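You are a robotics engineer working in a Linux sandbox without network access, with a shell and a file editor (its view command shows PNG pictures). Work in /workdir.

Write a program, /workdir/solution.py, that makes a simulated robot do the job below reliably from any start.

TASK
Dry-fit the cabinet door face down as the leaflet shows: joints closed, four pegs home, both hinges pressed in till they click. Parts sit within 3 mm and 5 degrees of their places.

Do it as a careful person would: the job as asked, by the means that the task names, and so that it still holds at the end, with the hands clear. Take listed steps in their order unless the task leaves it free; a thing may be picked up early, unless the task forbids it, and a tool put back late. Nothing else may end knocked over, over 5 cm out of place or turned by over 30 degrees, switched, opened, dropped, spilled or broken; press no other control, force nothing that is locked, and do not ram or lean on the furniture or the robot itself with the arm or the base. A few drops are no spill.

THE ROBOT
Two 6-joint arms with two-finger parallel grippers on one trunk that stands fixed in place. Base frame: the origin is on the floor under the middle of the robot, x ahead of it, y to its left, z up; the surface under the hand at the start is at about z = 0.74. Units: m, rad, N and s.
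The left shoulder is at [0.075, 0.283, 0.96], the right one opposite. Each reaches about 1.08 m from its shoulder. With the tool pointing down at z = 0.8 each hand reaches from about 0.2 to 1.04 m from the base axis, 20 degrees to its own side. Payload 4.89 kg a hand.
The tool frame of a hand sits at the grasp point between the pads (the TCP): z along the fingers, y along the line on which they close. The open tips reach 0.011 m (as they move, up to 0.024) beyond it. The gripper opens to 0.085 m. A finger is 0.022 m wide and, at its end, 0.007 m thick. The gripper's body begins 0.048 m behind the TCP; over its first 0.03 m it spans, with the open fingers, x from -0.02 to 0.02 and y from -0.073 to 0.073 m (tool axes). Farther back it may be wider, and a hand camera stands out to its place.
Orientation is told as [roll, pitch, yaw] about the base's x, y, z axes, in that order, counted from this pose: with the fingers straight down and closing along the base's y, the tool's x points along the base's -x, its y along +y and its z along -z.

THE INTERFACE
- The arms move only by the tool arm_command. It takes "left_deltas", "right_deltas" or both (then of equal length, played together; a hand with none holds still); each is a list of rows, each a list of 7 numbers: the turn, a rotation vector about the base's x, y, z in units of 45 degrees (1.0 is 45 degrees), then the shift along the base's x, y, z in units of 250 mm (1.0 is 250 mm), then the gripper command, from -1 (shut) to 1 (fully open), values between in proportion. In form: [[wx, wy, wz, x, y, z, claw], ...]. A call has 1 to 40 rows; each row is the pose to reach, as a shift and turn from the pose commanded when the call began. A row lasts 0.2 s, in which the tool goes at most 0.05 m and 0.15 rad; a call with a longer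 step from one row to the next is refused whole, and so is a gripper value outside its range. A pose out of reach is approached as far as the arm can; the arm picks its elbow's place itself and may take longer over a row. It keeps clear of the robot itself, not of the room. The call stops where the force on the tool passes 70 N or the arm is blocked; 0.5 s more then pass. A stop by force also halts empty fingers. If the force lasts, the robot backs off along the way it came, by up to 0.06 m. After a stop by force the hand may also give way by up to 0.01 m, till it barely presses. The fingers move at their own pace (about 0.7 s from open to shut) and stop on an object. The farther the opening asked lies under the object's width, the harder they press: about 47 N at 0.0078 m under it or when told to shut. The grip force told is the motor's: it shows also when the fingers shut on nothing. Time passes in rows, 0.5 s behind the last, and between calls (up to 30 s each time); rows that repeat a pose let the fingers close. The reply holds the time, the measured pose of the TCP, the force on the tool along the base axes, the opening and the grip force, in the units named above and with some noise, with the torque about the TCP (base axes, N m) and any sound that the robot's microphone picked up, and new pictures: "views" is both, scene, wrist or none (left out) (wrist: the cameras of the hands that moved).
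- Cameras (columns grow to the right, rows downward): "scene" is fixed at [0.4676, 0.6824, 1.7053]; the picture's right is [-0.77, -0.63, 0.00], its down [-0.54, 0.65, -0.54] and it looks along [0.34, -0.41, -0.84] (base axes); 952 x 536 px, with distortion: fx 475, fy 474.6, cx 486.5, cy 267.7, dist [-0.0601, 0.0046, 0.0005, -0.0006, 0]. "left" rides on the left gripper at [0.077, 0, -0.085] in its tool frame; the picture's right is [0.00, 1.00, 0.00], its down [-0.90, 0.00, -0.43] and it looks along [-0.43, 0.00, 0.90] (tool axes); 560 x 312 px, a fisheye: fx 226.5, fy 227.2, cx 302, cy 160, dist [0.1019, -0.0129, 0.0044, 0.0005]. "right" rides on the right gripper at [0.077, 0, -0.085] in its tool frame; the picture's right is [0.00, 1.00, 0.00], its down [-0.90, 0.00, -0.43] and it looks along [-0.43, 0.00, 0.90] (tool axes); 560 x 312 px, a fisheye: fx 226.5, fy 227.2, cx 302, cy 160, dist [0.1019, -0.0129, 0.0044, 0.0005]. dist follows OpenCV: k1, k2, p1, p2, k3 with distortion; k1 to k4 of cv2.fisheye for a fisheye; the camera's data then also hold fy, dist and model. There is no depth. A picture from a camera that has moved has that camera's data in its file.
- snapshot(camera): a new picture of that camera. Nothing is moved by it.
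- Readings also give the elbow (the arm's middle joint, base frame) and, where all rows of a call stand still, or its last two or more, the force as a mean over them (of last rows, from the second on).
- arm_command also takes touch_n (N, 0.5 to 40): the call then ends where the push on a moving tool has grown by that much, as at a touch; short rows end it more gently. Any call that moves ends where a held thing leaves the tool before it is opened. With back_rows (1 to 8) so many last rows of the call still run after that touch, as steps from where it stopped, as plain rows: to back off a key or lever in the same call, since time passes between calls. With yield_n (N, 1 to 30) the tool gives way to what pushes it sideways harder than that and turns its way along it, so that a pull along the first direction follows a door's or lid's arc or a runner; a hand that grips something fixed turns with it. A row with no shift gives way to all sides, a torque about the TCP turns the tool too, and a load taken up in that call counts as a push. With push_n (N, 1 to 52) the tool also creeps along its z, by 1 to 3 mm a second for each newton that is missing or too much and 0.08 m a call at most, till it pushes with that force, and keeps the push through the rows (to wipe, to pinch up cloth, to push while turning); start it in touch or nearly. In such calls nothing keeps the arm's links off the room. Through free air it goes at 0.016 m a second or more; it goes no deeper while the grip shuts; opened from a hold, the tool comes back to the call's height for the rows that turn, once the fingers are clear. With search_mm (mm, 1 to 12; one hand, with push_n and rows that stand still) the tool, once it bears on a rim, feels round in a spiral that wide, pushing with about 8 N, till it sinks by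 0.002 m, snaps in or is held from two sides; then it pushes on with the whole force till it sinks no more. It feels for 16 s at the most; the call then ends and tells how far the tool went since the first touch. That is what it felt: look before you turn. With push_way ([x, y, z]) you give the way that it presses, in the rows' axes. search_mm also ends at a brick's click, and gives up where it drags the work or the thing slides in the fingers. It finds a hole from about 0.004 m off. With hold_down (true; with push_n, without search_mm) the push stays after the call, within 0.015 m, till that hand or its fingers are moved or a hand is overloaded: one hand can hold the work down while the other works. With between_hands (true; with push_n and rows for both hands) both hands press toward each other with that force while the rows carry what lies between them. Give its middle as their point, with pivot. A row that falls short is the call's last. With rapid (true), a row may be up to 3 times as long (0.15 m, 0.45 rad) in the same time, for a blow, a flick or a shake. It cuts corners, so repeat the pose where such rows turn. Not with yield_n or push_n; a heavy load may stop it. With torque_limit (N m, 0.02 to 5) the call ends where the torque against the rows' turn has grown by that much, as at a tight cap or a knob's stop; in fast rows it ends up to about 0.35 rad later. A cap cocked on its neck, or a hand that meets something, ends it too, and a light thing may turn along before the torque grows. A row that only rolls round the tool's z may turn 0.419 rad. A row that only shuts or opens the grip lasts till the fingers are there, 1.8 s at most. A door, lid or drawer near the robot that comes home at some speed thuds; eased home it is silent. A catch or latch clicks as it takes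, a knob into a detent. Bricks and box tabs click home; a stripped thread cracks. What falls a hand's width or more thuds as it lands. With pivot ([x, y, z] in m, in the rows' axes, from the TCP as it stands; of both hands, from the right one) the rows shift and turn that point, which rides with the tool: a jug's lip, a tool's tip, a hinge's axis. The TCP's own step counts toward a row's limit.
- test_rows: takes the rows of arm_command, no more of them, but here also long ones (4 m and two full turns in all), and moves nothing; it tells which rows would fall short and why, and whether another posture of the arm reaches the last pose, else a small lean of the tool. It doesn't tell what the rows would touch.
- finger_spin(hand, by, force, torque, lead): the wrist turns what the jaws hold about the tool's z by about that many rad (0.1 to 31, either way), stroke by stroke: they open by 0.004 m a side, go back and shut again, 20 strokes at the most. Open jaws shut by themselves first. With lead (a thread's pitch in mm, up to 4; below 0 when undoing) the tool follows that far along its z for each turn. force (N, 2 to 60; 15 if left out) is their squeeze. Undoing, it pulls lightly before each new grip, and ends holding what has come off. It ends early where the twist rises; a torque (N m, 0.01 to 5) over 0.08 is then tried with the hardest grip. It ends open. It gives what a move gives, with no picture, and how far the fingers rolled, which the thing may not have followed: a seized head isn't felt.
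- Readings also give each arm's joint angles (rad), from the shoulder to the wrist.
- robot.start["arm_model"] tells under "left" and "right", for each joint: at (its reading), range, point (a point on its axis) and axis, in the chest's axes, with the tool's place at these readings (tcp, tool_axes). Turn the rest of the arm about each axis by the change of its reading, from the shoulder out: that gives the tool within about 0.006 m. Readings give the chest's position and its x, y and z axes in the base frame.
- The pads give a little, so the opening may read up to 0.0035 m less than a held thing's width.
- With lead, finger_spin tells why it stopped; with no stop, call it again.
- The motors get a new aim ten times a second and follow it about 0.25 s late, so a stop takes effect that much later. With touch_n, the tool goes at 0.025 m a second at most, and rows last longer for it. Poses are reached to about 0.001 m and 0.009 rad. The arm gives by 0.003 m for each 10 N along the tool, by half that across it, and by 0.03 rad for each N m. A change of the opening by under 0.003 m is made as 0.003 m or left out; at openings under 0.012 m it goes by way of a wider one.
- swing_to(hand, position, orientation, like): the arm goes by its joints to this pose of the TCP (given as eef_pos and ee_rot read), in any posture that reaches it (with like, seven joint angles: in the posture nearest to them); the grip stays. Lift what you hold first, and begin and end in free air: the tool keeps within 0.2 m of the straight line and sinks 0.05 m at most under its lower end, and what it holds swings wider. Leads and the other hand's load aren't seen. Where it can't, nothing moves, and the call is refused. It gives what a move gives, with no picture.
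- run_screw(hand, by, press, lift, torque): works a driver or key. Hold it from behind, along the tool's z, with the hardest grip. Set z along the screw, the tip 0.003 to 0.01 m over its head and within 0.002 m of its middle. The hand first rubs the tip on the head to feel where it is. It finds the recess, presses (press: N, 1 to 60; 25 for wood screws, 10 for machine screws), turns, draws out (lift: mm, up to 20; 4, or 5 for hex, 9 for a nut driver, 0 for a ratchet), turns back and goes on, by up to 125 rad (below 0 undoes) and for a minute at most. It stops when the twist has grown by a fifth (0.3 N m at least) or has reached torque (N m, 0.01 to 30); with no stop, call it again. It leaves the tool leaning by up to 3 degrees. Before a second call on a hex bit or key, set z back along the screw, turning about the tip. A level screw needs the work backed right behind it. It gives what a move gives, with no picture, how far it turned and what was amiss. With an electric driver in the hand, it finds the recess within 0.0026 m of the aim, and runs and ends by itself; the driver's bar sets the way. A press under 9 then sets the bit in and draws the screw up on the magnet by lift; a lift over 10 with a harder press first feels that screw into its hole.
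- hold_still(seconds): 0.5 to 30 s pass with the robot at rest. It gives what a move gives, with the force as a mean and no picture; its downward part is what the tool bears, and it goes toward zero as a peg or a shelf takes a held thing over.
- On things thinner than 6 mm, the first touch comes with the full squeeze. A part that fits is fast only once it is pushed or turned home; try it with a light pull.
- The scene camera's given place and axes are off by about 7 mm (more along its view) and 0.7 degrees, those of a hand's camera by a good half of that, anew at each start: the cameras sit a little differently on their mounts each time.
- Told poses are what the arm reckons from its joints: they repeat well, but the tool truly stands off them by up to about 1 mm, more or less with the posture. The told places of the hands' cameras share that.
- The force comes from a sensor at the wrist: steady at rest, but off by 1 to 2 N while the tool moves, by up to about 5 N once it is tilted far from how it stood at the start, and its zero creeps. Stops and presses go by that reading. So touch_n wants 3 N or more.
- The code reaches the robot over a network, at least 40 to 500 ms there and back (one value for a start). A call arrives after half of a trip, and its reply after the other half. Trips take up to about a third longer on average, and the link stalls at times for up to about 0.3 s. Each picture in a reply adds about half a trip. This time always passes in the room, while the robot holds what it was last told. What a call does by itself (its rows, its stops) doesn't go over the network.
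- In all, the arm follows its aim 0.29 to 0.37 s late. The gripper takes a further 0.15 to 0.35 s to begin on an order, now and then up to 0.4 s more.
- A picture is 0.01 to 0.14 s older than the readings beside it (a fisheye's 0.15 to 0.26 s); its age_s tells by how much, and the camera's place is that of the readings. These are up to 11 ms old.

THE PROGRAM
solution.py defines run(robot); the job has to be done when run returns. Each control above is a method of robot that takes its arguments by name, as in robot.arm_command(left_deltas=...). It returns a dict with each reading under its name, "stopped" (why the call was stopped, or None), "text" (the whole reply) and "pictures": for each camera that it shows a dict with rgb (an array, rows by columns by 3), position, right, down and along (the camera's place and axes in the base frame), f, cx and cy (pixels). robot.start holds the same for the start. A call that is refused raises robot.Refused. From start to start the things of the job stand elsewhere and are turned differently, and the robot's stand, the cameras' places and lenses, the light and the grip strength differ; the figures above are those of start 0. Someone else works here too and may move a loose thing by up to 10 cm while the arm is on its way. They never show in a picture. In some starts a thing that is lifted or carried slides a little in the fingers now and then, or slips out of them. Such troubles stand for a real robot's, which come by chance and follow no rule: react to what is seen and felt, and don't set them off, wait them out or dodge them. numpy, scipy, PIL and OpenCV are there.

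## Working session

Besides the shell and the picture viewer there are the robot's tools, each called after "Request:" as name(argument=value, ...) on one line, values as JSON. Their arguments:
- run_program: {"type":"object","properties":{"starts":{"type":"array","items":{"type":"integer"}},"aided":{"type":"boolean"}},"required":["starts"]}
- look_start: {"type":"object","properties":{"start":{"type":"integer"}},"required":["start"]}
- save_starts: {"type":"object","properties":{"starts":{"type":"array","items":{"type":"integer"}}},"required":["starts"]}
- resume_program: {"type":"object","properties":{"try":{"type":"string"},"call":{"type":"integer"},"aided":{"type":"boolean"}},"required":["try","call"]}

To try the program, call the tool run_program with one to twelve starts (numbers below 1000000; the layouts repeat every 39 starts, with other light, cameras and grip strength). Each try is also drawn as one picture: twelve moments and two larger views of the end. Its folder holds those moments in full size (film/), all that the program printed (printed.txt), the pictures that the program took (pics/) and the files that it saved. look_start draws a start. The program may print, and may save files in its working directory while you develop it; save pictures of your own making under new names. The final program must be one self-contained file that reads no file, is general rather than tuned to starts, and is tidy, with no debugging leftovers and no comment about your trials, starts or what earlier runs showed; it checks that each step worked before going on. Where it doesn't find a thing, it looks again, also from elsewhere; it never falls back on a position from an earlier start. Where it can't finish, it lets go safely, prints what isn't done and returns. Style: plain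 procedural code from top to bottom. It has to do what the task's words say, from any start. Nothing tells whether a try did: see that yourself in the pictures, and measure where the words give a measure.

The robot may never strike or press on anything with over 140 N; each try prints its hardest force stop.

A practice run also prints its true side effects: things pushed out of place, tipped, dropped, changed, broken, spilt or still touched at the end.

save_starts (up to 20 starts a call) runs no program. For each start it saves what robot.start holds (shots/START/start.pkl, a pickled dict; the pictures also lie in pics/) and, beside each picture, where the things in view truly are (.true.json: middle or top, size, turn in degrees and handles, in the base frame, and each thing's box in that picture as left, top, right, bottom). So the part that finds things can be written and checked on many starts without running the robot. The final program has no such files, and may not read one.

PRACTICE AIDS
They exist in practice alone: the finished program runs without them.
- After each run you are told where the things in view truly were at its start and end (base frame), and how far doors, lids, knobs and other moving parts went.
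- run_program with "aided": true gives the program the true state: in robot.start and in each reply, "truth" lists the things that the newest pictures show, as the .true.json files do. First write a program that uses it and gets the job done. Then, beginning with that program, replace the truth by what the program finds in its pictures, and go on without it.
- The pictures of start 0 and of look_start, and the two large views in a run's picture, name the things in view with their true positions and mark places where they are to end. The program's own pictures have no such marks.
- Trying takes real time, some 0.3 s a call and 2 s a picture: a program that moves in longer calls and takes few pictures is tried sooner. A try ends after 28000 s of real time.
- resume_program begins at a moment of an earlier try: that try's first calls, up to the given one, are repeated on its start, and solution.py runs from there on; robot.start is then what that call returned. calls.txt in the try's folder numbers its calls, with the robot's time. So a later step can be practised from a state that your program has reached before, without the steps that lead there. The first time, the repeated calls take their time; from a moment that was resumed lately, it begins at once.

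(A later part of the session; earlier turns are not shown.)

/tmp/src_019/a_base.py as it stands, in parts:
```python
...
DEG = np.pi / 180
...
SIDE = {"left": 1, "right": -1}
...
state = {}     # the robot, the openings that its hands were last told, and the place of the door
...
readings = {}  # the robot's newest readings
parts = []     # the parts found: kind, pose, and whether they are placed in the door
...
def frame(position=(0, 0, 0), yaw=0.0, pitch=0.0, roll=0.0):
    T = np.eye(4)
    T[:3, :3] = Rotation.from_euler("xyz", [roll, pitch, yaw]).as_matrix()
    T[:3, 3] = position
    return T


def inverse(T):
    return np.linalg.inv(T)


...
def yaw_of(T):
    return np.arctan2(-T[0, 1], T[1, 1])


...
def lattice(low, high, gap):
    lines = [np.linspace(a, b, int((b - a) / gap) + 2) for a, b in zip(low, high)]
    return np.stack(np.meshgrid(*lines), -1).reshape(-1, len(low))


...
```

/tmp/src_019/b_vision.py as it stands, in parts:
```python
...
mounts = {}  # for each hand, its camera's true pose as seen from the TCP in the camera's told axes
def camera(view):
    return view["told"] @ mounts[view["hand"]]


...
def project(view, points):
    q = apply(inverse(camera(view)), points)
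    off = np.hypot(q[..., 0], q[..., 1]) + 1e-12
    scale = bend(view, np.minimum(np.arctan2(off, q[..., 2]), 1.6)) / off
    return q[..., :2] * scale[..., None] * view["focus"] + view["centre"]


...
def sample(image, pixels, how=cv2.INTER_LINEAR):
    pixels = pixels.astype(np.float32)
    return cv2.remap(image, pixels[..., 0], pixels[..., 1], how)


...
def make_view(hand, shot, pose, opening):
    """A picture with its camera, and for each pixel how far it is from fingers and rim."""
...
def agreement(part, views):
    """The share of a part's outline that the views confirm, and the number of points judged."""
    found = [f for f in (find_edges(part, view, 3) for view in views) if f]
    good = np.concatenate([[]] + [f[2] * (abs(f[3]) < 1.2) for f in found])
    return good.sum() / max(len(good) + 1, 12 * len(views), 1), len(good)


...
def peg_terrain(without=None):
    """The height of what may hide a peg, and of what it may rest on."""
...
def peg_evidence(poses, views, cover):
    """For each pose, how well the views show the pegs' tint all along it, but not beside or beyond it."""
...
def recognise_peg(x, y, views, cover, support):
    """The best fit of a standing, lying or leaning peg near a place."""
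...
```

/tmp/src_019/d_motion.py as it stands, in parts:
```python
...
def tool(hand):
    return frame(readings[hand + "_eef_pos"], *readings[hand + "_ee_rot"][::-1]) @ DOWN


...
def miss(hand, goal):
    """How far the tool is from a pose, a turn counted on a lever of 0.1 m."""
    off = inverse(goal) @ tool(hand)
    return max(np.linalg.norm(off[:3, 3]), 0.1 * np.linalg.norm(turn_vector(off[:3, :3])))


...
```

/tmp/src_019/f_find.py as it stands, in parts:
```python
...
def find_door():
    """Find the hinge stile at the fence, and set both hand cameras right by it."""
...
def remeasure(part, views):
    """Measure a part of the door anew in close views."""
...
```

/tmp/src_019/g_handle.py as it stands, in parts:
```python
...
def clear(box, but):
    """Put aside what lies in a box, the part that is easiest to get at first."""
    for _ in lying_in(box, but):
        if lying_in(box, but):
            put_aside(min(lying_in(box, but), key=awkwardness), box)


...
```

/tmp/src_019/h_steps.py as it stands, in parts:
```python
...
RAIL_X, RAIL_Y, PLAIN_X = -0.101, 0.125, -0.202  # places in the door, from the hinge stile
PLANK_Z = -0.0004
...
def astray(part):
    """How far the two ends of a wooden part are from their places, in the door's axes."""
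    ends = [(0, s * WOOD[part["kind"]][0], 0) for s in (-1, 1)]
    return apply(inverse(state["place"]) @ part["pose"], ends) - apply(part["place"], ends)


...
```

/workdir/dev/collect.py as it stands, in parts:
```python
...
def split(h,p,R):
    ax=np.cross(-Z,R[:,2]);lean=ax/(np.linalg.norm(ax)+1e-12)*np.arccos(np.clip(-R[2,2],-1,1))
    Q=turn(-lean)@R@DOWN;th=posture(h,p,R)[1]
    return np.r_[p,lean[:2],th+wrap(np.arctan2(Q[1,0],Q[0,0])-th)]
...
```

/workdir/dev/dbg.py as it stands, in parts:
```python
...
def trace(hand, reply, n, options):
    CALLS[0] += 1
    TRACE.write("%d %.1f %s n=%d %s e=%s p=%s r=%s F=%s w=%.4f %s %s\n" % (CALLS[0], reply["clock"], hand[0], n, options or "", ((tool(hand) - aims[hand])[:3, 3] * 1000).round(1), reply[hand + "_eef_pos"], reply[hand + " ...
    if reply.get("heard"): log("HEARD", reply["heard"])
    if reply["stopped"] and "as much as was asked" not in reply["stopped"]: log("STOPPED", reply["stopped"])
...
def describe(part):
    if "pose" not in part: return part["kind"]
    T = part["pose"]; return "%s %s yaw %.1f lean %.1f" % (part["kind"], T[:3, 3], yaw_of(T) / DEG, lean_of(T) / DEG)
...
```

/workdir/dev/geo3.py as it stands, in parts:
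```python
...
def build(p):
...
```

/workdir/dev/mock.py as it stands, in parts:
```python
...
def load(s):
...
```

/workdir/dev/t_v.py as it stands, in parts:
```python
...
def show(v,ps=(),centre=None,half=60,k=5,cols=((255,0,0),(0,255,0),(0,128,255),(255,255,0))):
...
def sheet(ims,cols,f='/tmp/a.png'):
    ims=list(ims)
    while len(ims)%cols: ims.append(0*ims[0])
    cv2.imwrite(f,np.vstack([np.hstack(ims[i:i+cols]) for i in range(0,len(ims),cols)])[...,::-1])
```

View /tmp/a.png

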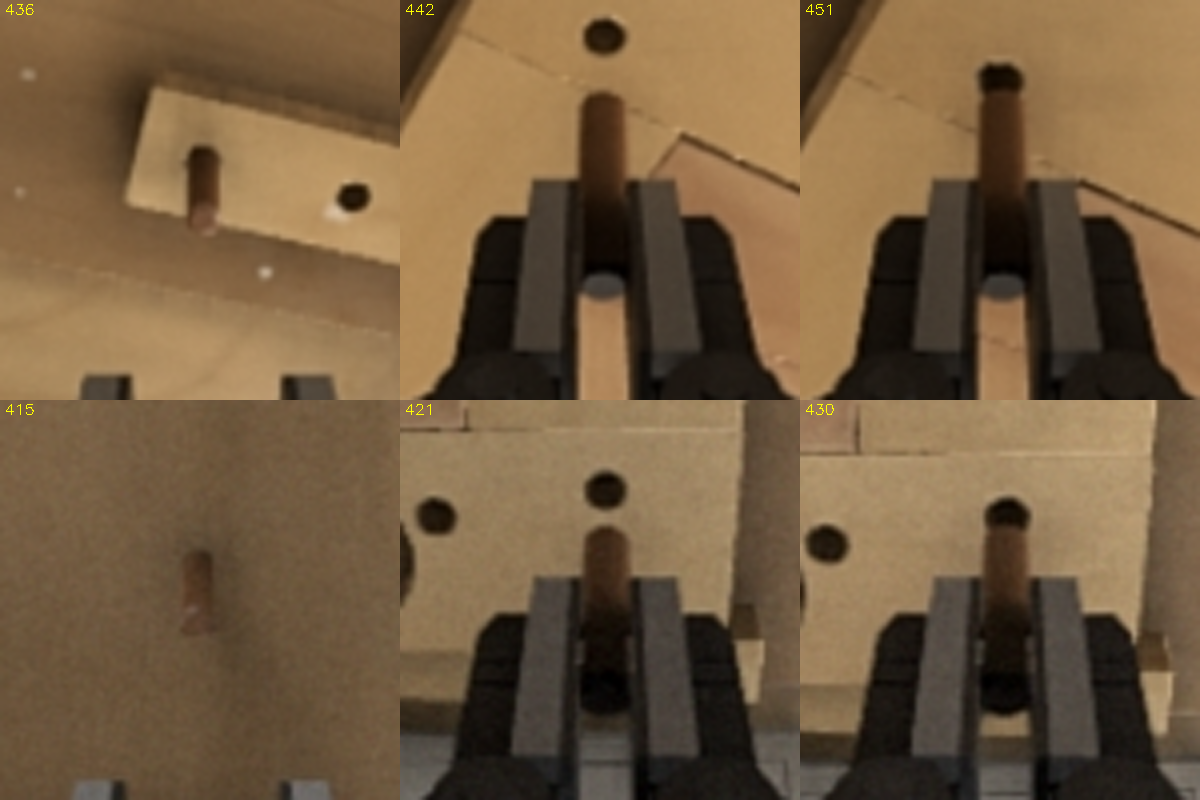

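```bash
cd /workdir; python3 - <<'E'
import glob,re
tot=0
for f in sorted(glob.glob('runs/0[12][0-9]_start*/trace.txt')):
    if f[5:8] not in('016','019','020'): continue
    seq=[];out=[]
    for l in open(f):
        if not l.startswith('##'): continue
        m=re.search(r'\[(\d+) .*in hand (peg|hinge) (\S+) (\d+) (\[.*\])',l)
        if m: seq.append('look%s(%s,%s,%s)'%(m[1],m[3],m[4],re.sub(r'\s+',' ',m[5])));kind=m[2]
        m=re.search(r'entered (peg|hinge) (\S+) (\S+) (\S+)',l)
        if m: seq.append('(%s,%s)%s'%(m[2],m[3],m[4]))
        if re.search(r'(peg|hinge) at |TROUBLE',l) and seq:
            tot+=kind=='peg'
            if len(seq)>2: print(f[5:17],kind,' '.join(seq),'TROUBLE' if 'TROUBLE' in l else '')
            seq=[]
print(tot,'peg insertions')
E
```

```text
016_start170 peg look434(0.92,12,[-1.2 -0.4 0.5]) (0,0)-0.1 look443(0.85,12,[ 0.9 -0.4 -0.3]) (0,0)9.7 
016_start170 hinge look669(0.49,39,[-0. 2. 0.]) (0,0)-4.7 look678(0.57,40,[ 0. 0.1 -0. ]) (0,0)-0.6 (1,0)-0.3 (-1,0)2.3 
016_start173 hinge look565(0.52,40,[ 0. -1.4 0. ]) (0,0)-3.4 look574(0.77,40,[-0. 0.2 -0. ]) (0,0)0.9 
016_start174 hinge look570(0.4,41,[ 0. 0.8 -0. ]) (0,0)-6.1 look579(0.82,40,[-0. -0.1 -0. ]) (0,0)-0.1 (1,0)-0.3 (-1,0)0.1 (0,1)-0.3 (0,-1)-0.3 (2,0)-0.6 (-2,0)6.0 
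019_start185 peg look345(0.92,12,[-1.1 -0.2 0.4]) (0,0)0.3 look354(0.91,12,[ 0.4 -0.3 -0.2]) (0,0)10.0 
019_start188 peg look463(0.5,6,[-1.4 0. -0. ]) (0,0)0.9 look470(0.5,8,[ 3.6 -0. 0. ]) (0,0)1.2 
020_start193 peg look384(0.5,6,[-0.8 0.1 0. ]) (0,0)1.1 look392(0.58,8,[ 4.2 0.4 -0. ]) (0,0)0.9 (1,0)-0.1 (-1,0)1.4 
020_start198 peg look421(0.5,6,[-0.8 -0.1 -0. ]) (0,0)0.7 look430(0.77,12,[4.4 0.3 0. ]) (0,0)-0.1 (1,0)-0.1 (-1,0)-0.2 (0,1)0.1 (0,-1)0.1 (2,0)0.2 (-2,0)0.2 (1,1)0.1 (-1,-1)0.2 (1,-1)0.1 (-1,1)0.0 TROUBLE
020_start202 peg look442(0.83,10,[-1.1 0.2 0.2]) (0,0)0.5 look451(0.73,14,[ 5.8 -0.5 -1. ]) (0,0)0.3 (1,0)0.4 (-1,0)0.4 (0,1)0.2 (0,-1)0.2 (2,0)0.4 (-2,0)0.5 (1,1)0.4 (-1,-1)0.3 (1,-1)0.2 (-1,1)0.3 TROUBLE
142 peg insertions
```

```bash
cd /workdir; python3 - <<'E'
import glob,json,re,numpy as np
for f in sorted(glob.glob('runs/021_start5010/pics/*.json'),key=lambda f:int(re.search(r'/(\d+)_',f[22:])[1])):
    n=int(re.search(r'/(\d+)_',f[22:])[1]); d=json.load(open(f))
    if 380<n<1010 and d['position'][2]<1.0: print(n,f.split('_')[-1][0],np.round(d['position'],2).tolist(),end=' | ')
E
```

```text
386 l [0.64, 0.06, 0.95] | 388 l [0.64, 0.2, 0.95] | 407 l [0.63, 0.07, 0.95] | 409 l [0.63, 0.19, 0.95] | 411 l [0.78, 0.13, 0.95] | 413 l [0.78, 0.06, 0.95] | 415 l [0.64, 0.13, 0.95] | 417 l [0.78, 0.2, 0.95] | 420 r [0.76, 0.09, 0.89] | 422 r [0.78, 0.0, 0.91] | 424 r [0.79, -0.23, 0.96] | 427 r [0.79, -0.01, 0.96] | 429 r [0.79, -0.11, 0.96] | 435 r [0.8, -0.04, 0.91] | 444 r [0.8, -0.04, 0.9] | 560 l [0.77, 0.06, 0.95] | 562 l [0.64, 0.13, 0.95] | 564 l [0.77, 0.2, 0.95] | 567 r [0.76, 0.09, 0.89] | 569 r [0.78, 0.0, 0.91] | 571 r [0.74, -0.02, 0.96] | 573 r [0.87, -0.23, 0.96] | 575 r [0.8, -0.12, 0.96] | 581 r [0.8, -0.04, 0.91] | 598 r [0.79, -0.28, 0.96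] | 600 r [0.79, -0.03, 0.96] | 602 r [0.79, -0.15, 0.96] | 614 l [0.81, 0.17, 0.93] | 616 l [0.81, 0.25, 0.93] | 618 l [0.59, -0.14, 0.97] | 620 l [0.72, 0.07, 0.97] | 622 l [0.65, -0.04, 0.97] | 654 l [0.78, 0.06, 0.95] | 656 l [0.65, 0.13, 0.95] | 658 l [0.78, 0.2, 0.95] | 660 l [0.81, 0.17, 0.93] | 662 l [0.81, 0.25, 0.93] | 664 l [0.64, 0.05, 0.97] | 666 l [0.64, -0.17, 0.97] | 668 l [0.64, -0.07, 0.97] | 699 l [0.78, 0.06, 0.95] | 701 l [0.65, 0.13, 0.95] | 703 l [0.78, 0.2, 0.95] | 705 l [0.81, 0.17, 0.93] | 707 l [0.81, 0.25, 0.93] | 709 l [0.72, 0.41, 0.96] | 711 l [0.47, 0.41, 0.96] | 713 l [0.6, 0.41, 0.96] | 744 l [0.78, 0.06, 0.95] | 746 l [0.65, 0.13, 0.95] | 748 l [0.78, 0.2, 0.95] | 750 l [0.81, 0.17, 0.93] | 752 l [0.81, 0.25, 0.93] | 754 l [0.64, 0.05, 0.97] | 756 l [0.64, -0.17, 0.97] | 758 l [0.64, -0.07, 0.97] | 764 l [0.81, 0.25, 0.92] | 779 r [0.63, 0.17, 0.93] | 781 r [0.58, 0.25, 0.89] | 783 r [0.83, -0.34, 0.96] | 785 r [0.76, -0.1, 0.96] | 788 r [0.79, -0.22, 0.96] | 794 r [0.64, 0.19, 0.91] | 808 r [0.77, -0.22, 0.93] | 810 r [0.63, -0.01, 0.93] | 812 r [0.7, -0.12, 0.93] | 848 l [0.77, 0.06, 0.95] | 850 l [0.65, 0.13, 0.95] | 852 l [0.78, 0.2, 0.95] | 855 r [0.67, 0.02, 0.95] | 857 r [0.81, -0.19, 0.95] | 859 r [0.74, -0.09, 0.95] | 870 r [0.63, 0.09, 0.93] | 872 r [0.63, 0.0, 0.93] | 875 r [0.64, -0.27, 0.94] | 877 r [0.77, -0.48, 0.94] | 879 r [0.71, -0.38, 0.94] | 882 r [0.63, 0.09, 0.93] | 884 r [0.63, 0.0, 0.93] | 887 r [0.64, -0.27, 0.94] | 889 r [0.76, -0.49, 0.94] | 891 r [0.7, -0.38, 0.94] | 924 l [0.78, 0.06, 0.95] | 926 l [0.65, 0.13, 0.95] | 928 l [0.78, 0.2, 0.95] | 930 l [0.64, 0.09, 0.93] | 932 l [0.64, 0.0, 0.93] | 934 l [0.52, 0.41, 0.96] | 936 l [0.52, 0.66, 0.96] | 938 l [0.52, 0.53, 0.96] | 941 l [0.67, 0.67, 0.94] | 943 l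 [0.66, 0.44, 0.94] | 945 l [0.66, 0.54, 0.94] | 948 l [0.64, 0.09, 0.93] | 950 l [0.64, 0.0, 0.93] | 952 l [0.49, 0.42, 0.95] | 954 l [0.74, 0.46, 0.95] | 956 l [0.62, 0.44, 0.95] | 987 l [0.78, 0.06, 0.95] | 989 l [0.64, 0.13, 0.95] | 991 l [0.78, 0.2, 0.95] | 994 r [0.63, 0.09, 0.93] | 996 r [0.63, 0.0, 0.93] | 998 r [0.63, -0.3, 0.94] | 1000 r [0.81, -0.48, 0.94] | 1002 r [0.72, -0.39, 0.94] | 
```

```bash
cd /workdir; python3 - <<'E'
import glob,re,numpy as np
rows=[]
for f in sorted(glob.glob('runs/0[12][0-9]_start*/trace.txt')):
    if f[5:8] not in('016','019','020'): continue
    cur=None;L=open(f).read().split('\n')
    for i,l in enumerate(L):
        m=re.search(r'take peg .* (left|right) cost .*-> \[.*\] \[(.*)\] True',l)
        if m: hand=m[1];pitch=float(m[2].split()[1])
        m=re.search(r'\[(\d+) .*in hand peg (\S+) (\d+) \[(.*)\]',l)
        if m and cur is None: cur=dict(run=f[5:17],n=int(m[1]),share=float(m[2]),count=int(m[3]),x=float(m[4].split()[0]),y=float(m[4].split()[1]),hand=hand,pitch=pitch,tries=[])
        m=re.search(r'entered peg (\S+) (\S+) (\S+)',l)
        if m and cur: cur['tries'].append(float(m[3]))
        if re.search(r'peg at |TROUBLE',l) and cur: rows.append(cur);cur=None
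import pickle;pickle.dump(rows,open('/tmp/pegrows.pkl','wb'))
for p in sorted({r['pitch'] for r in rows}):
  for ap in (True,False):
    R=[r for r in rows if r['pitch']==p and r['tries'] and (r['share']>0.65 and r['count']>5)==ap]
    if R:
        x=np.array([r['x'] for r in R]); clean=np.array([r['tries'][0]>5 for r in R]); miss=np.array([len(r['tries'])>1 for r in R])
        print('pitch',p,'applied',ap,'n',len(R),'x %.2f+-%.2f'%(x.mean(),x.std()),'clean',clean.sum(),'pressed in',(~clean&~miss).sum(),'missed',miss.sum(),'x of unclean',x[~clean])
E
```

```text
pitch -45.0 applied True n 4 x 0.00+-0.00 clean 3 pressed in 1 missed 0 x of unclean [0.]
pitch -20.0 applied True n 42 x -1.22+-0.26 clean 37 pressed in 3 missed 2 x of unclean [-1.2 -1.7 -1.3 -1.5 -1.1]
pitch -10.0 applied True n 74 x -0.92+-0.42 clean 65 pressed in 8 missed 1 x of unclean [-3.5 -0.6 -1.  -0.7 -0.8 -1.2 -1.2 -0.8 -1.1]
pitch -0.0 applied False n 22 x -0.48+-0.36 clean 13 pressed in 6 missed 3 x of unclean [-0.6 -0.5 -0.7 -0.2 -1.4 -0.8 -0.8  0.2 -0.5]
```

```bash
cd /workdir; cat > /tmp/p.py <<'E'
import cv2,glob,numpy as np,sys
run=sys.argv[1];ns=[int(a) for a in sys.argv[2:]]
ims=[]
for n in ns:
    im=cv2.imread(glob.glob('/workdir/runs/%s/pics/%03d_*.png'%(run,n))[0])[0:290,92:512].copy()
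    cv2.putText(im,str(n),(4,14),0,.5,(0,255,255),1);ims.append(im)
while len(ims)%4: ims.append(0*ims[0])
cv2.imwrite('/tmp/a.png',np.vstack([np.hstack(ims[i:i+4]) for i in range(0,len(ims),4)]))
E
python3 /tmp/p.py 021_start5010 602 618 620 622 664 666 668 713 758 788 812 859 879 891 938 945 956 1002 998 1000
```

```text
(no output)
```

View /tmp/a.png

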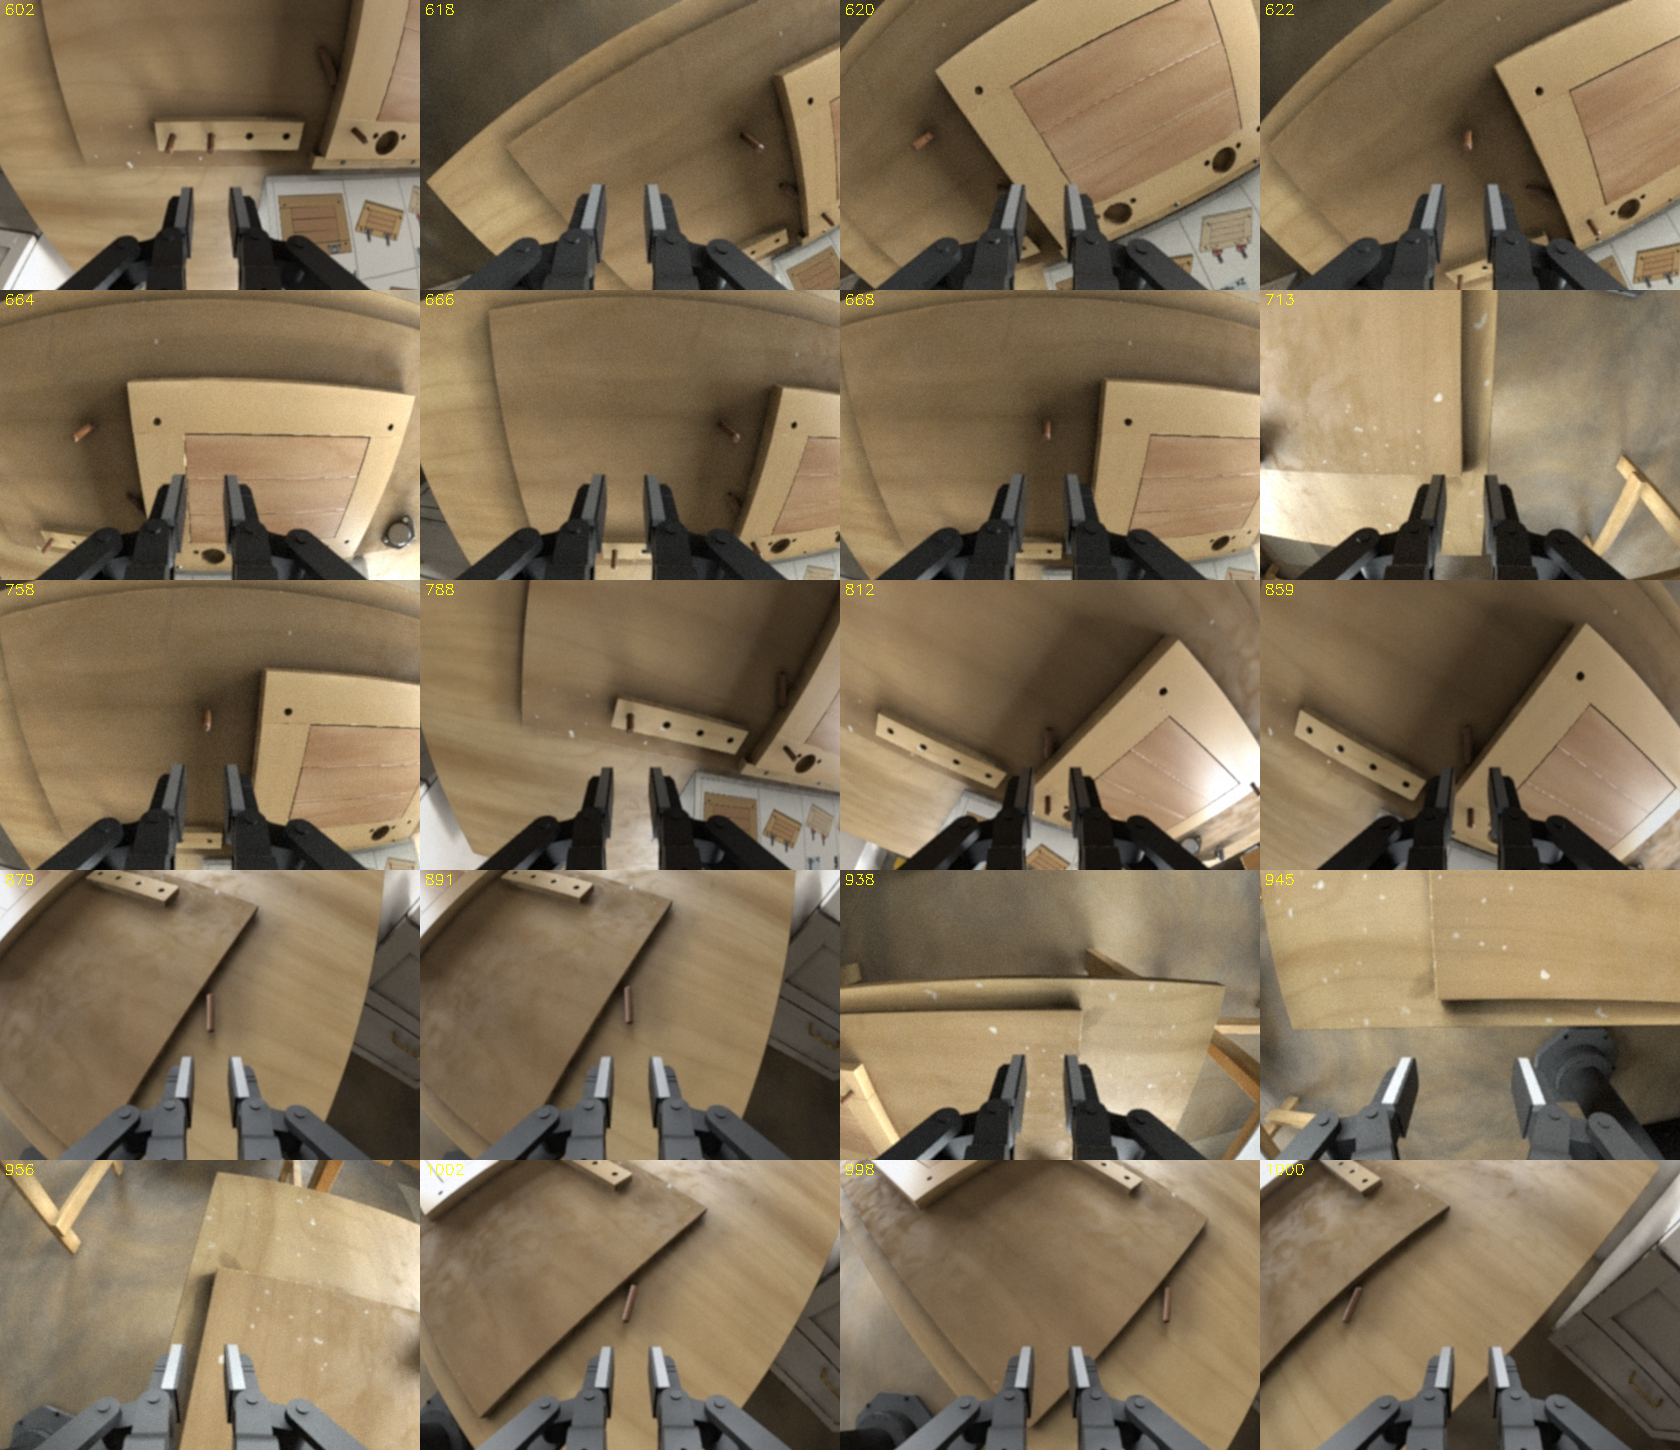

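```bash
cd /workdir; cat > dev/replay.py <<'E'
"""Views from the pics/ of a run of the final build."""
exec(open('/workdir/dev/t_v.py').read())
import json,re
def _mount(run):
    d=pickle.load(open(sorted(glob.glob('/workdir/runs/%s/v*.pkl'%run))[0],'rb'));readings.update(d['rd']);p=d['pic']
    C=np.eye(4);C[:3,:3]=Rotation.from_matrix(np.array([p['right'],p['down'],p['along']]).T).as_matrix();C[:3,3]=p['position']
    return inverse(tool(d['h']))@C
TOLD=_mount('020_start202')
def pnums(run): return sorted(n for n in (int(os.path.basename(f).split('_')[0]) for f in glob.glob('/workdir/runs/%s/pics/*.json'%run)) if n)
def lp(run,n,opening=0.085):
    f=glob.glob('/workdir/runs/%s/pics/%03d_*.json'%(run,n))[0];p=json.load(open(f));p['rgb']=cv2.imread(f[:-4]+'png')[...,::-1].copy()
    C=np.eye(4);C[:3,:3]=Rotation.from_matrix(np.array([p['right'],p['down'],p['along']]).T).as_matrix();C[:3,3]=p['position']
    v=make_view(f.split('_')[-1][:-5],p,C@inverse(TOLD),opening);v['rgb']=p['rgb'];v['n']=n
    return v
def start(run):
    global overview,view_of
    ns=pnums(run);mounts.clear();parts.clear()
    state.update(left=0.085,right=0.085,working='right',held=None,holder=[],missed=[],overviews=1,sounds='')
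    it=iter(ns[12:22])
    overview=lambda:[lp(run,n) for n in ns[:12]]
    view_of=lambda *a,**k:lp(run,next(it))
    find_door()
E
cat > /tmp/p.py <<'E'
exec(open('/workdir/dev/replay.py').read())
print(TOLD, _mount('019_start179')-TOLD)
run='021_start5007';start(run)
print(state['place'][:3,3], yaw_of(state['place'])/DEG)
parts[:]=parts[:1]
parts.append(dict(kind='plain stile',placed=True,pose=state['place']@frame([PLAIN_X,0,0],np.pi),place=frame([PLAIN_X,0,0],np.pi)))
for s in(-1,1): parts.append(dict(kind='rail',placed=True,pose=state['place']@frame([RAIL_X,s*RAIL_Y,0],s*90*DEG)))
for k in(1,2,3): parts.append(dict(kind='plank',placed=True,pose=state['place']@frame([-0.05*k,0,PLANK_Z])))
for y in(-.07,.07): parts.append(dict(kind='hinge',placed=True,pose=state['place']@frame([0.0025,y,0.027])))
vs=[lp(run,n) for n in (555,557,559)]
for p in parts[:2]: remeasure(p,vs); print(p['pose'][:3,3],astray(p)*1000)
sheet([show(v,parts[:2]) for v in vs],2)
E
python3 /tmp/p.py
```

```text
[[ 0.0016 -0.9023 -0.4312  0.0766]
 [ 1.      0.0009  0.0016  0.0005]
 [-0.0011 -0.4312  0.9023 -0.0853]
 [ 0.      0.      0.      1.    ]] [[-0.0024  0.0002 -0.0005  0.0006]
 [ 0.     -0.002  -0.0013 -0.0012]
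 [ 0.0003 -0.0005 -0.0002  0.0001]
 [ 0.      0.      0.      0.    ]]
calibrated right [0.899  0.1778 0.768 ] (np.float64(0.8924092017817963), 1534) [-0.0001 -0.0036  0.0004]
calibrated left [0.8983 0.178  0.768 ] (np.float64(0.9489964397768743), 1725) [ 0.0009  0.0014 -0.0128]
leaflet [ 0.1 30.  -0. ] 0.00deg
displacement fence 0.85 [ 0.3 -1.  -0. ] -0.00deg [0. 0. 0.]
displacement hinge stile 0.95 [ 0.1 -0.1 -0. ] 0.14deg [0. 0. 0.]
candidates plain stile [np.float64(1.0), np.float64(0.49), np.float64(0.48), np.float64(0.44)]
found 1.0 plain stile [ 0.8655 -0.2151  0.768 ] yaw -88.7 lean 0.0
candidates rail [np.float64(0.98), np.float64(0.93), np.float64(0.58), np.float64(0.42), np.float64(0.34)]
found 0.98 rail [ 0.7348 -0.122   0.768 ] yaw 90.0 lean 0.0
found 0.93 rail [ 0.6884 -0.0422  0.768 ] yaw -91.3 lean 0.0
candidates plank [np.float64(0.98), np.float64(0.97), np.float64(0.96), np.float64(0.69), np.float64(0.21), np.float64(0.19)]
found 0.98 plank [0.785  0.3574 0.761 ] yaw -1.4 lean 0.0
found 0.97 plank [0.7596 0.5948 0.761 ] yaw 87.7 lean 0.0
found 0.96 plank [0.651  0.3157 0.761 ] yaw 153.4 lean 0.0
candidates hinge [np.float64(0.96), np.float64(0.91), np.float64(0.5), np.float64(0.43), np.float64(0.43), np.float64(0.39), np.float64(0.38)]
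found 0.96 hinge [0.8896 0.4593 0.761 ] yaw -155.7 lean 104.0
found 0.91 hinge [0.9109 0.6101 0.755 ] yaw -64.2 lean 106.8
candidates peg [np.float64(0.68), np.float64(0.68), np.float64(0.66), np.float64(0.66), np.float64(0.38), np.float64(0.3), np.float64(0.29)]
found 0.68 peg [ 0.8993 -0.1024  0.769 ] yaw -0.3 lean 0.0
found 0.68 peg [ 0.8997 -0.1423  0.769 ] yaw -0.2 lean 0.0
found 0.66 peg [ 0.8992 -0.0224  0.769 ] yaw -0.4 lean 0.0
found 0.66 peg [ 0.8994 -0.0624  0.769 ] yaw -0.2 lean 0.0
[0.8983 0.178  0.768 ] -0.16901376227982653Traceback (most recent call last):
  File "/tmp/p.py", line 10, in <module>
    vs=[lp(run,n) for n in (555,557,559)]
        ~~^^^^^^^
  File "<string>", line 11, in lp
IndexError: list index out of range
```

Request:
save_starts(starts=[5007,5010])

```text
shots/5007: start.pkl, pics/000_scene.true.json, pics/000_right.true.json, pics/000_left.true.json
shots/5010: start.pkl, pics/000_scene.true.json, pics/000_right.true.json, pics/000_left.true.json
```

```bash
cd /workdir; ls runs/021_start5007/pics | grep json | sort -n | tail -8 | tr '\n' ' '; ls runs/021_start5007/pics | grep json | sort -n | head -30 | tr '\n' ' '
```

```text
586_left.json 588_left.json 590_left.json 592_left.json 598_left.json 609_left.json 611_left.json 613_left.json 000_left.json 000_right.json 000_scene.json 004_left.json 006_left.json 009_left.json 011_left.json 014_left.json 016_left.json 020_right.json 023_right.json 025_right.json 028_right.json 030_right.json 033_right.json 036_right.json 038_right.json 041_right.json 044_right.json 048_right.json 052_left.json 055_left.json 057_left.json 060_left.json 062_left.json 065_left.json 067_left.json 079_left.json 082_left.json 097_left.json 
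```

```bash
cd /workdir; python3 - <<'E'
s=open('dev/replay.py').read()
a=s.index("def _mount");b=s.index("def pnums")
s=s[:a]+'''TOLD={}
def _mount(run):
    d=pickle.load(open('/workdir/shots/%s/start.pkl'%run.split('start')[1],'rb'));readings.update(d)
    for h in SIDE:
        p=d['pictures'][h]
        C=np.eye(4);C[:3,:3]=Rotation.from_matrix(np.array([p['right'],p['down'],p['along']]).T).as_matrix();C[:3,3]=p['position']
        TOLD[h]=inverse(tool(h))@C
'''+s[b:]
s=s.replace("v=make_view(f.split('_')[-1][:-5],p,C@inverse(TOLD),opening)","h=f.split('_')[-1][:-5];v=make_view(h,p,C@inverse(TOLD[h]),opening)").replace("ns=pnums(run);","_mount(run);ns=pnums(run);")
open('dev/replay.py','w').write(s)
E
sed -i '/^print(TOLD/d; s/(555,557,559)/(609,611,613)/' /tmp/p.py; python3 /tmp/p.py | grep -v "^found\|^candid"
```

```text
calibrated right [0.8997 0.178  0.768 ] (np.float64(0.909986044303529), 1558) [ 0.0013 -0.0019 -0.0004]
calibrated left [0.8986 0.1781 0.768 ] (np.float64(0.9529528811907751), 1729) [ 0.0004  0.0029 -0.0136]
leaflet [ 0. 30.  0.] 0.00deg
displacement fence 0.85 [-0.1 -0.9 -0. ] -0.02deg [0. 0. 0.]
displacement hinge stile 0.94 [-0.2 -0.1 -0. ] 0.11deg [0. 0. 0.]
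[0.8986 0.1781 0.768 ] -0.0799961121476989
remeasure hinge stile 0.86 106 moved [-0.1 -0.4  0. ] 0.05deg
remeasure hinge stile 0.87 106 moved [-0.1 -0.4  0. ] 0.05deg
remeasure hinge stile 0.87 106 moved [-0.1 -0.4  0. ] 0.06deg
[0.8985 0.1777 0.768 ] [[ 0.0828 -0.3832  0.    ]
 [-0.1962 -0.3833  0.0003]]
remeasure plain stile 0.91 104 moved [ 0.2 -0.6 -0. ] 0.10deg
[0.6968 0.1778 0.768 ] [[-0.0367 -0.5533 -0.0001]
 [ 0.4654 -0.5529 -0.0002]]
```

```bash
cd /workdir; cat > /tmp/p.py <<'E'
exec(open('/workdir/dev/replay.py').read())
run='021_start5007'
log0=log
log=lambda *a:None
start(run)
parts[:]=parts[:1]
parts.append(dict(kind='plain stile',placed=True,pose=state['place']@frame([PLAIN_X,0,0],np.pi),place=frame([PLAIN_X,0,0],np.pi)))
for s in(-1,1): parts.append(dict(kind='rail',placed=True,pose=state['place']@frame([RAIL_X,s*RAIL_Y,0],s*90*DEG)))
for k in(1,2,3): parts.append(dict(kind='plank',placed=True,pose=state['place']@frame([-0.05*k,0,PLANK_Z])))
ns=[n for n in pnums(run) if n>300]
P={n:camera(lp(run,n))[:3,3] for n in ns}
for a,b,c in zip(ns,ns[1:],ns[2:]):
    if abs(P[a][0]-P[c][0])<0.02 and abs(P[a][0]-P[b][0]-0.13)<0.02 and abs(P[c][1]-P[a][1]-0.14)<0.02:
        vs=[lp(run,n) for n in (a,b,c)]
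        print(a,b,c,vs[0]['hand'],end=' ')
        for p in parts[:2]:
            try: remeasure(p,vs); print((astray(p)[:,:2].T*1000).round(1).tolist(),'%.2f %d'%agreement(p,vs),end=' ')
            except Trouble as e: print(e,end=' ')
        print()
print({n:P[n].round(2).tolist() for n in ns if n<450})
E
python3 /tmp/p.py
```

```text
361 364 366 left [[0.6, 0.6], [0.3, 0.3]] 0.98 284 [[0.9, 1.3], [-0.6, -0.6]] 0.99 105 
609 611 613 left the hinge stile is not where it was [[-0.0, 0.4], [-0.5, -0.5]] 0.91 104 
{312: [0.68, 0.12, 0.96], 314: [0.68, 0.24, 0.96], 316: [0.77, 0.18, 0.96], 319: [0.79, -0.34, 0.95], 321: [0.79, -0.21, 0.95], 333: [0.63, 0.11, 0.96], 335: [0.63, 0.25, 0.96], 355: [0.63, 0.12, 0.96], 357: [0.63, 0.24, 0.96], 359: [0.77, 0.18, 0.96], 361: [0.77, 0.11, 0.96], 364: [0.64, 0.18, 0.96], 366: [0.77, 0.25, 0.96], 368: [0.81, 0.14, 0.94], 370: [0.78, 0.05, 0.92], 372: [0.8, 0.14, 0.95], 374: [0.73, -0.11, 0.95], 376: [0.76, 0.02, 0.95], 382: [0.79, 0.11, 0.9], 397: [0.81, 0.22, 0.94], 399: [0.81, 0.3, 0.94], 401: [0.71, -0.1, 0.95], 403: [0.84, 0.12, 0.95], 405: [0.78, 0.01, 0.95], 412: [0.78, 0.33, 0.9], 425: [0.6, 0.22, 0.91], 427: [0.56, 0.31, 0.87], 429: [0.76, -0.23, 0.94], 432: [0.76, 0.02, 0.94], 434: [0.76, -0.1, 0.94], 440: [0.63, 0.23, 0.89], 449: [0.63, 0.22, 0.88]}
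```

```bash
cd /workdir; cat > /tmp/p.py <<'E'
exec(open('/workdir/dev/replay.py').read())
run='021_start5007'
log0=log
log=lambda *a:None
start(run)
parts[:]=parts[:1]
P=state['place']
parts.append(dict(kind='plain stile',placed=True,pose=P@frame([PLAIN_X,0,0],np.pi),place=frame([PLAIN_X,0,0],np.pi)))
for s in(-1,1): parts.append(dict(kind='rail',placed=True,pose=P@frame([RAIL_X,s*RAIL_Y,0],s*90*DEG)))
for k in(1,2,3): parts.append(dict(kind='plank',placed=True,pose=P@frame([-0.05*k,0,PLANK_Z])))
for y in(-.07,.07): parts.append(dict(kind='hinge',placed=True,pose=P@frame([0.0025,y,0.027])))
for x in(-0.013,-0.189):
  for y in(-.125,.125): parts.append(dict(kind='peg',placed=True,pose=P@frame([x,y,0.004])))
vs=[lp(run,n) for n in (609,611,613)]
rng=np.random.default_rng(0)
log=log0
for k in range(6):
    for p in parts[:2]:
        p['pose']=P@frame(np.r_[rng.normal(size=2)*0.0008,0],rng.normal()*0.003)@p['place']
        try: remeasure(p,vs); print('   ',(astray(p)[:,:2].T*1000).round(1).tolist())
        except Trouble as e: print(e)
sheet([show(v,parts[:2]) for v in vs],2)
E
python3 /tmp/p.py
```

```text
remeasure hinge stile 0.86 66 moved [-0.3 -0.3  0. ] -0.03deg
remeasure hinge stile 0.86 66 moved [-0.3 -0.3  0. ] -0.04deg
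remeasure hinge stile 0.43 170 moved [14.1 -0.5  0. ] -0.25deg
    [[0.0, -0.4], [-0.4, -0.4]]
remeasure plain stile 0.95 66 moved [ 0.1  0.1 -0. ] 0.05deg
    [[-0.1, 0.5], [-0.6, -0.6]]
remeasure hinge stile 0.88 66 moved [-1.2 -1.1  0. ] 0.20deg
remeasure hinge stile 0.88 66 moved [-1.2 -1.1  0. ] 0.20deg
remeasure hinge stile 0.42 170 moved [13.2 -1.4  0. ] -0.02deg
    [[0.0, -0.4], [-0.4, -0.4]]
remeasure plain stile 0.95 66 moved [ 1.2 -0.1 -0. ] 0.10deg
    [[-0.1, 0.5], [-0.6, -0.6]]
remeasure hinge stile 0.86 66 moved [ 1.7 -0.2  0. ] 0.29deg
remeasure hinge stile 0.87 66 moved [ 1.7 -0.2  0. ] 0.29deg
remeasure hinge stile 0.43 170 moved [16.  -0.4  0. ] 0.09deg
    [[-0.0, -0.4], [-0.4, -0.4]]
remeasure plain stile 0.95 64 moved [ 0.8 -0.3 -0. ] 0.16deg
    [[-0.1, 0.5], [-0.6, -0.6]]
remeasure hinge stile 0.86 66 moved [-0.5 -1.2  0. ] 0.10deg
remeasure hinge stile 0.86 66 moved [-0.5 -1.2  0. ] 0.09deg
remeasure hinge stile 0.42 170 moved [13.9 -1.5  0. ] -0.12deg
    [[0.0, -0.4], [-0.4, -0.4]]
remeasure plain stile 0.95 66 moved [-0.9  0.2 -0. ] 0.05deg
    [[-0.1, 0.5], [-0.6, -0.6]]
remeasure hinge stile 0.86 66 moved [-0.9 -0.5  0. ] 0.20deg
remeasure hinge stile 0.86 66 moved [-0.9 -0.5  0. ] 0.20deg
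remeasure hinge stile 0.43 170 moved [13.5 -0.7  0. ] -0.02deg
    [[0.0, -0.4], [-0.4, -0.4]]
remeasure plain stile 0.96 65 moved [ 0.9 -0.1 -0. ] 0.07deg
    [[-0.1, 0.5], [-0.6, -0.6]]
remeasure hinge stile 0.88 66 moved [ 0.6 -0.2  0. ] 0.11deg
remeasure hinge stile 0.88 66 moved [ 0.6 -0.2  0. ] 0.10deg
remeasure hinge stile 0.43 170 moved [15.  -0.4  0. ] -0.12deg
    [[0.1, -0.4], [-0.4, -0.4]]
remeasure plain stile 0.96 65 moved [-0.3 -0.5 -0. ] 0.05deg
    [[-0.1, 0.5], [-0.6, -0.6]]
```

```bash
cd /workdir; python3 - <<'E'
import glob,json,os,numpy as np
fs=sorted(glob.glob('runs/021_start5007/pics/*.json'),key=lambda f:int(os.path.basename(f).split('_')[0]))
print(' | '.join('%s %s'%(os.path.basename(f)[:5],np.round(json.load(open(f))['position'],2).tolist()) for f in fs if int(os.path.basename(f).split('_')[0])>=440))
E
grep -c snapshot runs/021_start5007/calls.txt; ls runs/021_start5007/pics/*.png | wc -l; ls runs/020_start202/pics | sort -n | tail -1; tail -1 runs/020_start202/calls.txt; grep -h "door off" runs/0{16,19,20}_start*/trace.txt | python3 -c "
import sys,re,numpy as np
A=np.array([eval(l[l.index('[[['):]) for l in sys.stdin])
print(A.shape,'max x',np.sort(A[:,0].max((1,2)))[-12:],'max |y|',np.sort(abs(A[:,1]).max((1,2)))[-8:])"; grep -l "Not done" runs/0{16,19,20,21}_start*/printed.txt
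```

```text
440_r [0.64, 0.23, 0.89] | 449_r [0.64, 0.22, 0.88] | 464_r [0.63, 0.14, 0.93] | 466_r [0.63, 0.05, 0.93] | 468_r [0.83, -0.29, 0.96] | 470_r [0.76, -0.05, 0.96] | 472_r [0.79, -0.17, 0.96] | 478_r [0.63, 0.01, 0.91] | 490_l [0.77, 0.54, 0.95] | 492_l [0.87, 0.32, 0.95] | 494_l [0.82, 0.43, 0.95] | 507_l [0.53, 0.44, 0.82] | 509_l [0.53, 0.69, 0.82] | 511_l [0.53, 0.57, 0.82] | 523_l [0.83, 0.16, 0.93] | 525_l [0.8, 0.11, 0.91] | 528_l [0.79, 0.3, 0.92] | 531_l [0.92, 0.52, 0.92] | 533_l [0.86, 0.41, 0.92] | 540_l [0.8, 0.11, 0.91] | 555_l [0.74, 0.67, 0.92] | 557_l [0.86, 0.73, 0.93] | 568_l [0.53, 0.36, 0.82] | 570_l [0.53, 0.61, 0.82] | 572_l [0.53, 0.48, 0.82] | 584_l [0.83, 0.2, 0.93] | 586_l [0.83, 0.25, 0.93] | 588_l [0.9, 0.42, 0.92] | 590_l [0.68, 0.3, 0.92] | 592_l [0.79, 0.36, 0.92] | 598_l [0.8, 0.25, 0.91] | 609_l [0.77, 0.11, 0.94] | 611_l [0.64, 0.18, 0.94] | 613_l [0.77, 0.25, 0.94]
122
125
829_left.png
776 1431.1 s arm_command
(113, 2, 2, 2) max x [1.3 1.3 1.3 1.3 1.3 1.4 1.4 1.5 1.5 1.5 1.7 2.3] max |y| [ 2.   2.   2.1  2.4  3.5  7.5 33.4 39.3]
runs/016_start167/printed.txt
runs/016_start175/printed.txt
runs/021_start5007/printed.txt
```

```bash
cd /workdir; cat > /tmp/s5010.py <<'E'
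exec(open('/workdir/dev/replay.py').read())
run='021_start5010'
log0=log
log=lambda *a:None
start(run)
hs=[p for p in parts if p['kind']=='hinge']
parts[:]=parts[:1]
P=state['place']
parts.append(dict(kind='plain stile',placed=True,pose=P@frame([PLAIN_X,0,0],np.pi),place=frame([PLAIN_X,0,0],np.pi)))
for s in(-1,1): parts.append(dict(kind='rail',placed=True,pose=P@frame([RAIL_X,s*RAIL_Y,0],s*90*DEG)))
for k in(1,2,3): parts.append(dict(kind='plank',placed=True,pose=P@frame([-0.05*k,0,PLANK_Z])))
parts.append(dict(kind='peg',placed=True,pose=P@frame([-.013,-.125,0.004]),stile=parts[0],place=frame([-.013,-.125,0.004])))
log=log0
pickle.dump((parts,state,mounts,TOLD),open('/tmp/s5010.pkl','wb'))
E
python3 /tmp/s5010.py; cat > /tmp/p.py <<'E'
exec(open('/workdir/dev/replay.py').read())
run='021_start5010'
a,b,c,d=pickle.load(open('/tmp/s5010.pkl','rb'));parts[:]=a;state.update(b);mounts.update(c);TOLD.update(d)
print(pnums(run)[150:330])
ims=[]
cover,support=peg_terrain()
for ns in ((618,620,622),(664,666,668),(754,756,758),(875,877,879),(887,889,891),(998,1000,1002)):
    vs=[lp(run,n,0.021) for n in ns]
    T=vs[-1]['tool'];ax=T[:3,2];at=T[:3,3]+ax*(0.09+0.029) if ns[0]<800 else T[:3,3]+ax*(0.744-T[2,3])/ax[2]
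    f=recognise_peg(at[0],at[1],vs,cover,support)
    print(ns,at,round(f['score'],2),describe(f),'evid',peg_evidence(f['pose'][None],vs,cover),'agree',agreement(f,vs),[round(float(peg_evidence(f['pose'][None],[v],cover)[0]),2) for v in vs])
    for v in vs:
        ims.append(show(v,[f],centre=f['pose'][:3,3],half=28,k=4))
    for v in vs:
        t=dict(v,rgb=np.repeat(np.clip((v['tint']-np.median(sample(v['tint'],project(v,f['pose'][:3,3]+lattice((-.02,-.02,0),(.02,.02,0),.005))[None])))*250+100,0,255).astype(np.uint8)[...,None],3,2))
        ims.append(show(t,[],centre=f['pose'][:3,3],half=28,k=4))
sheet(ims,6)
E
python3 /tmp/p.py
```

```text
[672, 674, 676, 678, 680, 682, 685, 687, 689, 691, 693, 695, 699, 701, 703, 705, 707, 709, 711, 713, 717, 719, 721, 723, 725, 727, 730, 732, 734, 736, 738, 740, 744, 746, 748, 750, 752, 754, 756, 758, 764, 779, 781, 783, 785, 788, 794, 808, 810, 812, 821, 823, 825, 827, 829, 831, 834, 837, 839, 841, 843, 845, 848, 850, 852, 855, 857, 859, 870, 872, 875, 877, 879, 882, 884, 887, 889, 891, 897, 899, 901, 903, 905, 907, 910, 912, 914, 916, 918, 920, 924, 926, 928, 930, 932, 934, 936, 938, 941, 943, 945, 948, 950, 952, 954, 956, 960, 962, 964, 966, 968, 970, 973, 975, 978, 980, 982, 984, 987, 989, 991, 994, 996, 998, 1000, 1002, 1013, 1016, 1018, 1020, 1022, 1024, 1027, 1029, 1031, 1033, 1035, 1037, 1040, 1042, 1044, 1047, 1049, 1051, 1053, 1055, 1063, 1075, 1077, 1079, 1089, 1091, 1093, 1101, 1103, 1105, 1107, 1109, 1111, 1114, 1116, 1119, 1121, 1123, 1125, 1128, 1130, 1132, 1134, 1136, 1138, 1147, 1149, 1151, 1153, 1155, 1157, 1160, 1162, 1164]
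(618, 620, 622) [ 0.7201 -0.0745  0.7691] 0.41 peg [ 0.7201 -0.0776  0.769 ] yaw -0.2 lean 0.0 evid [0.3997] agree (np.float64(0.4882814112393295), 84) [0.18, 0.41, 0.36]
(664, 666, 668) [ 0.7197 -0.0738  0.7695] 0.38 peg [ 0.7181 -0.0753  0.769 ] yaw -0.2 lean 0.0 evid [0.3824] agree (np.float64(0.4438915616449188), 84) [0.16, 0.5, 0.32]
(754, 756, 758) [ 0.7201 -0.074   0.7697] 0.48 peg [ 0.7217 -0.0748  0.769 ] yaw -1.6 lean 0.0 evid [0.2508] agree (np.float64(0.7202996344689061), 84) [0.14, 0.03, 0.37]
(875, 877, 879) [ 0.7843 -0.3305  0.744 ] 0.52 peg [ 0.7796 -0.334   0.744 ] yaw 27.2 lean 90.0 evid [0.5183] agree (np.float64(0.5706160305615734), 84) [0.29, 0.46, 0.42]
(887, 889, 891) [ 0.7773 -0.3359  0.744 ] 0.43 peg [ 0.7865 -0.3269  0.744 ] yaw 48.2 lean 90.0 evid [0.426] agree (np.float64(0.380272817085771), 84) [0.47, 0.24, 0.19]
(998, 1000, 1002) [ 0.7849 -0.3302  0.744 ] 0.47 peg [ 0.7858 -0.3271  0.744 ] yaw 50.3 lean 90.0 evid [0.4665] agree (np.float64(0.3931238261215827), 84) [0.34, 0.35, 0.31]
```

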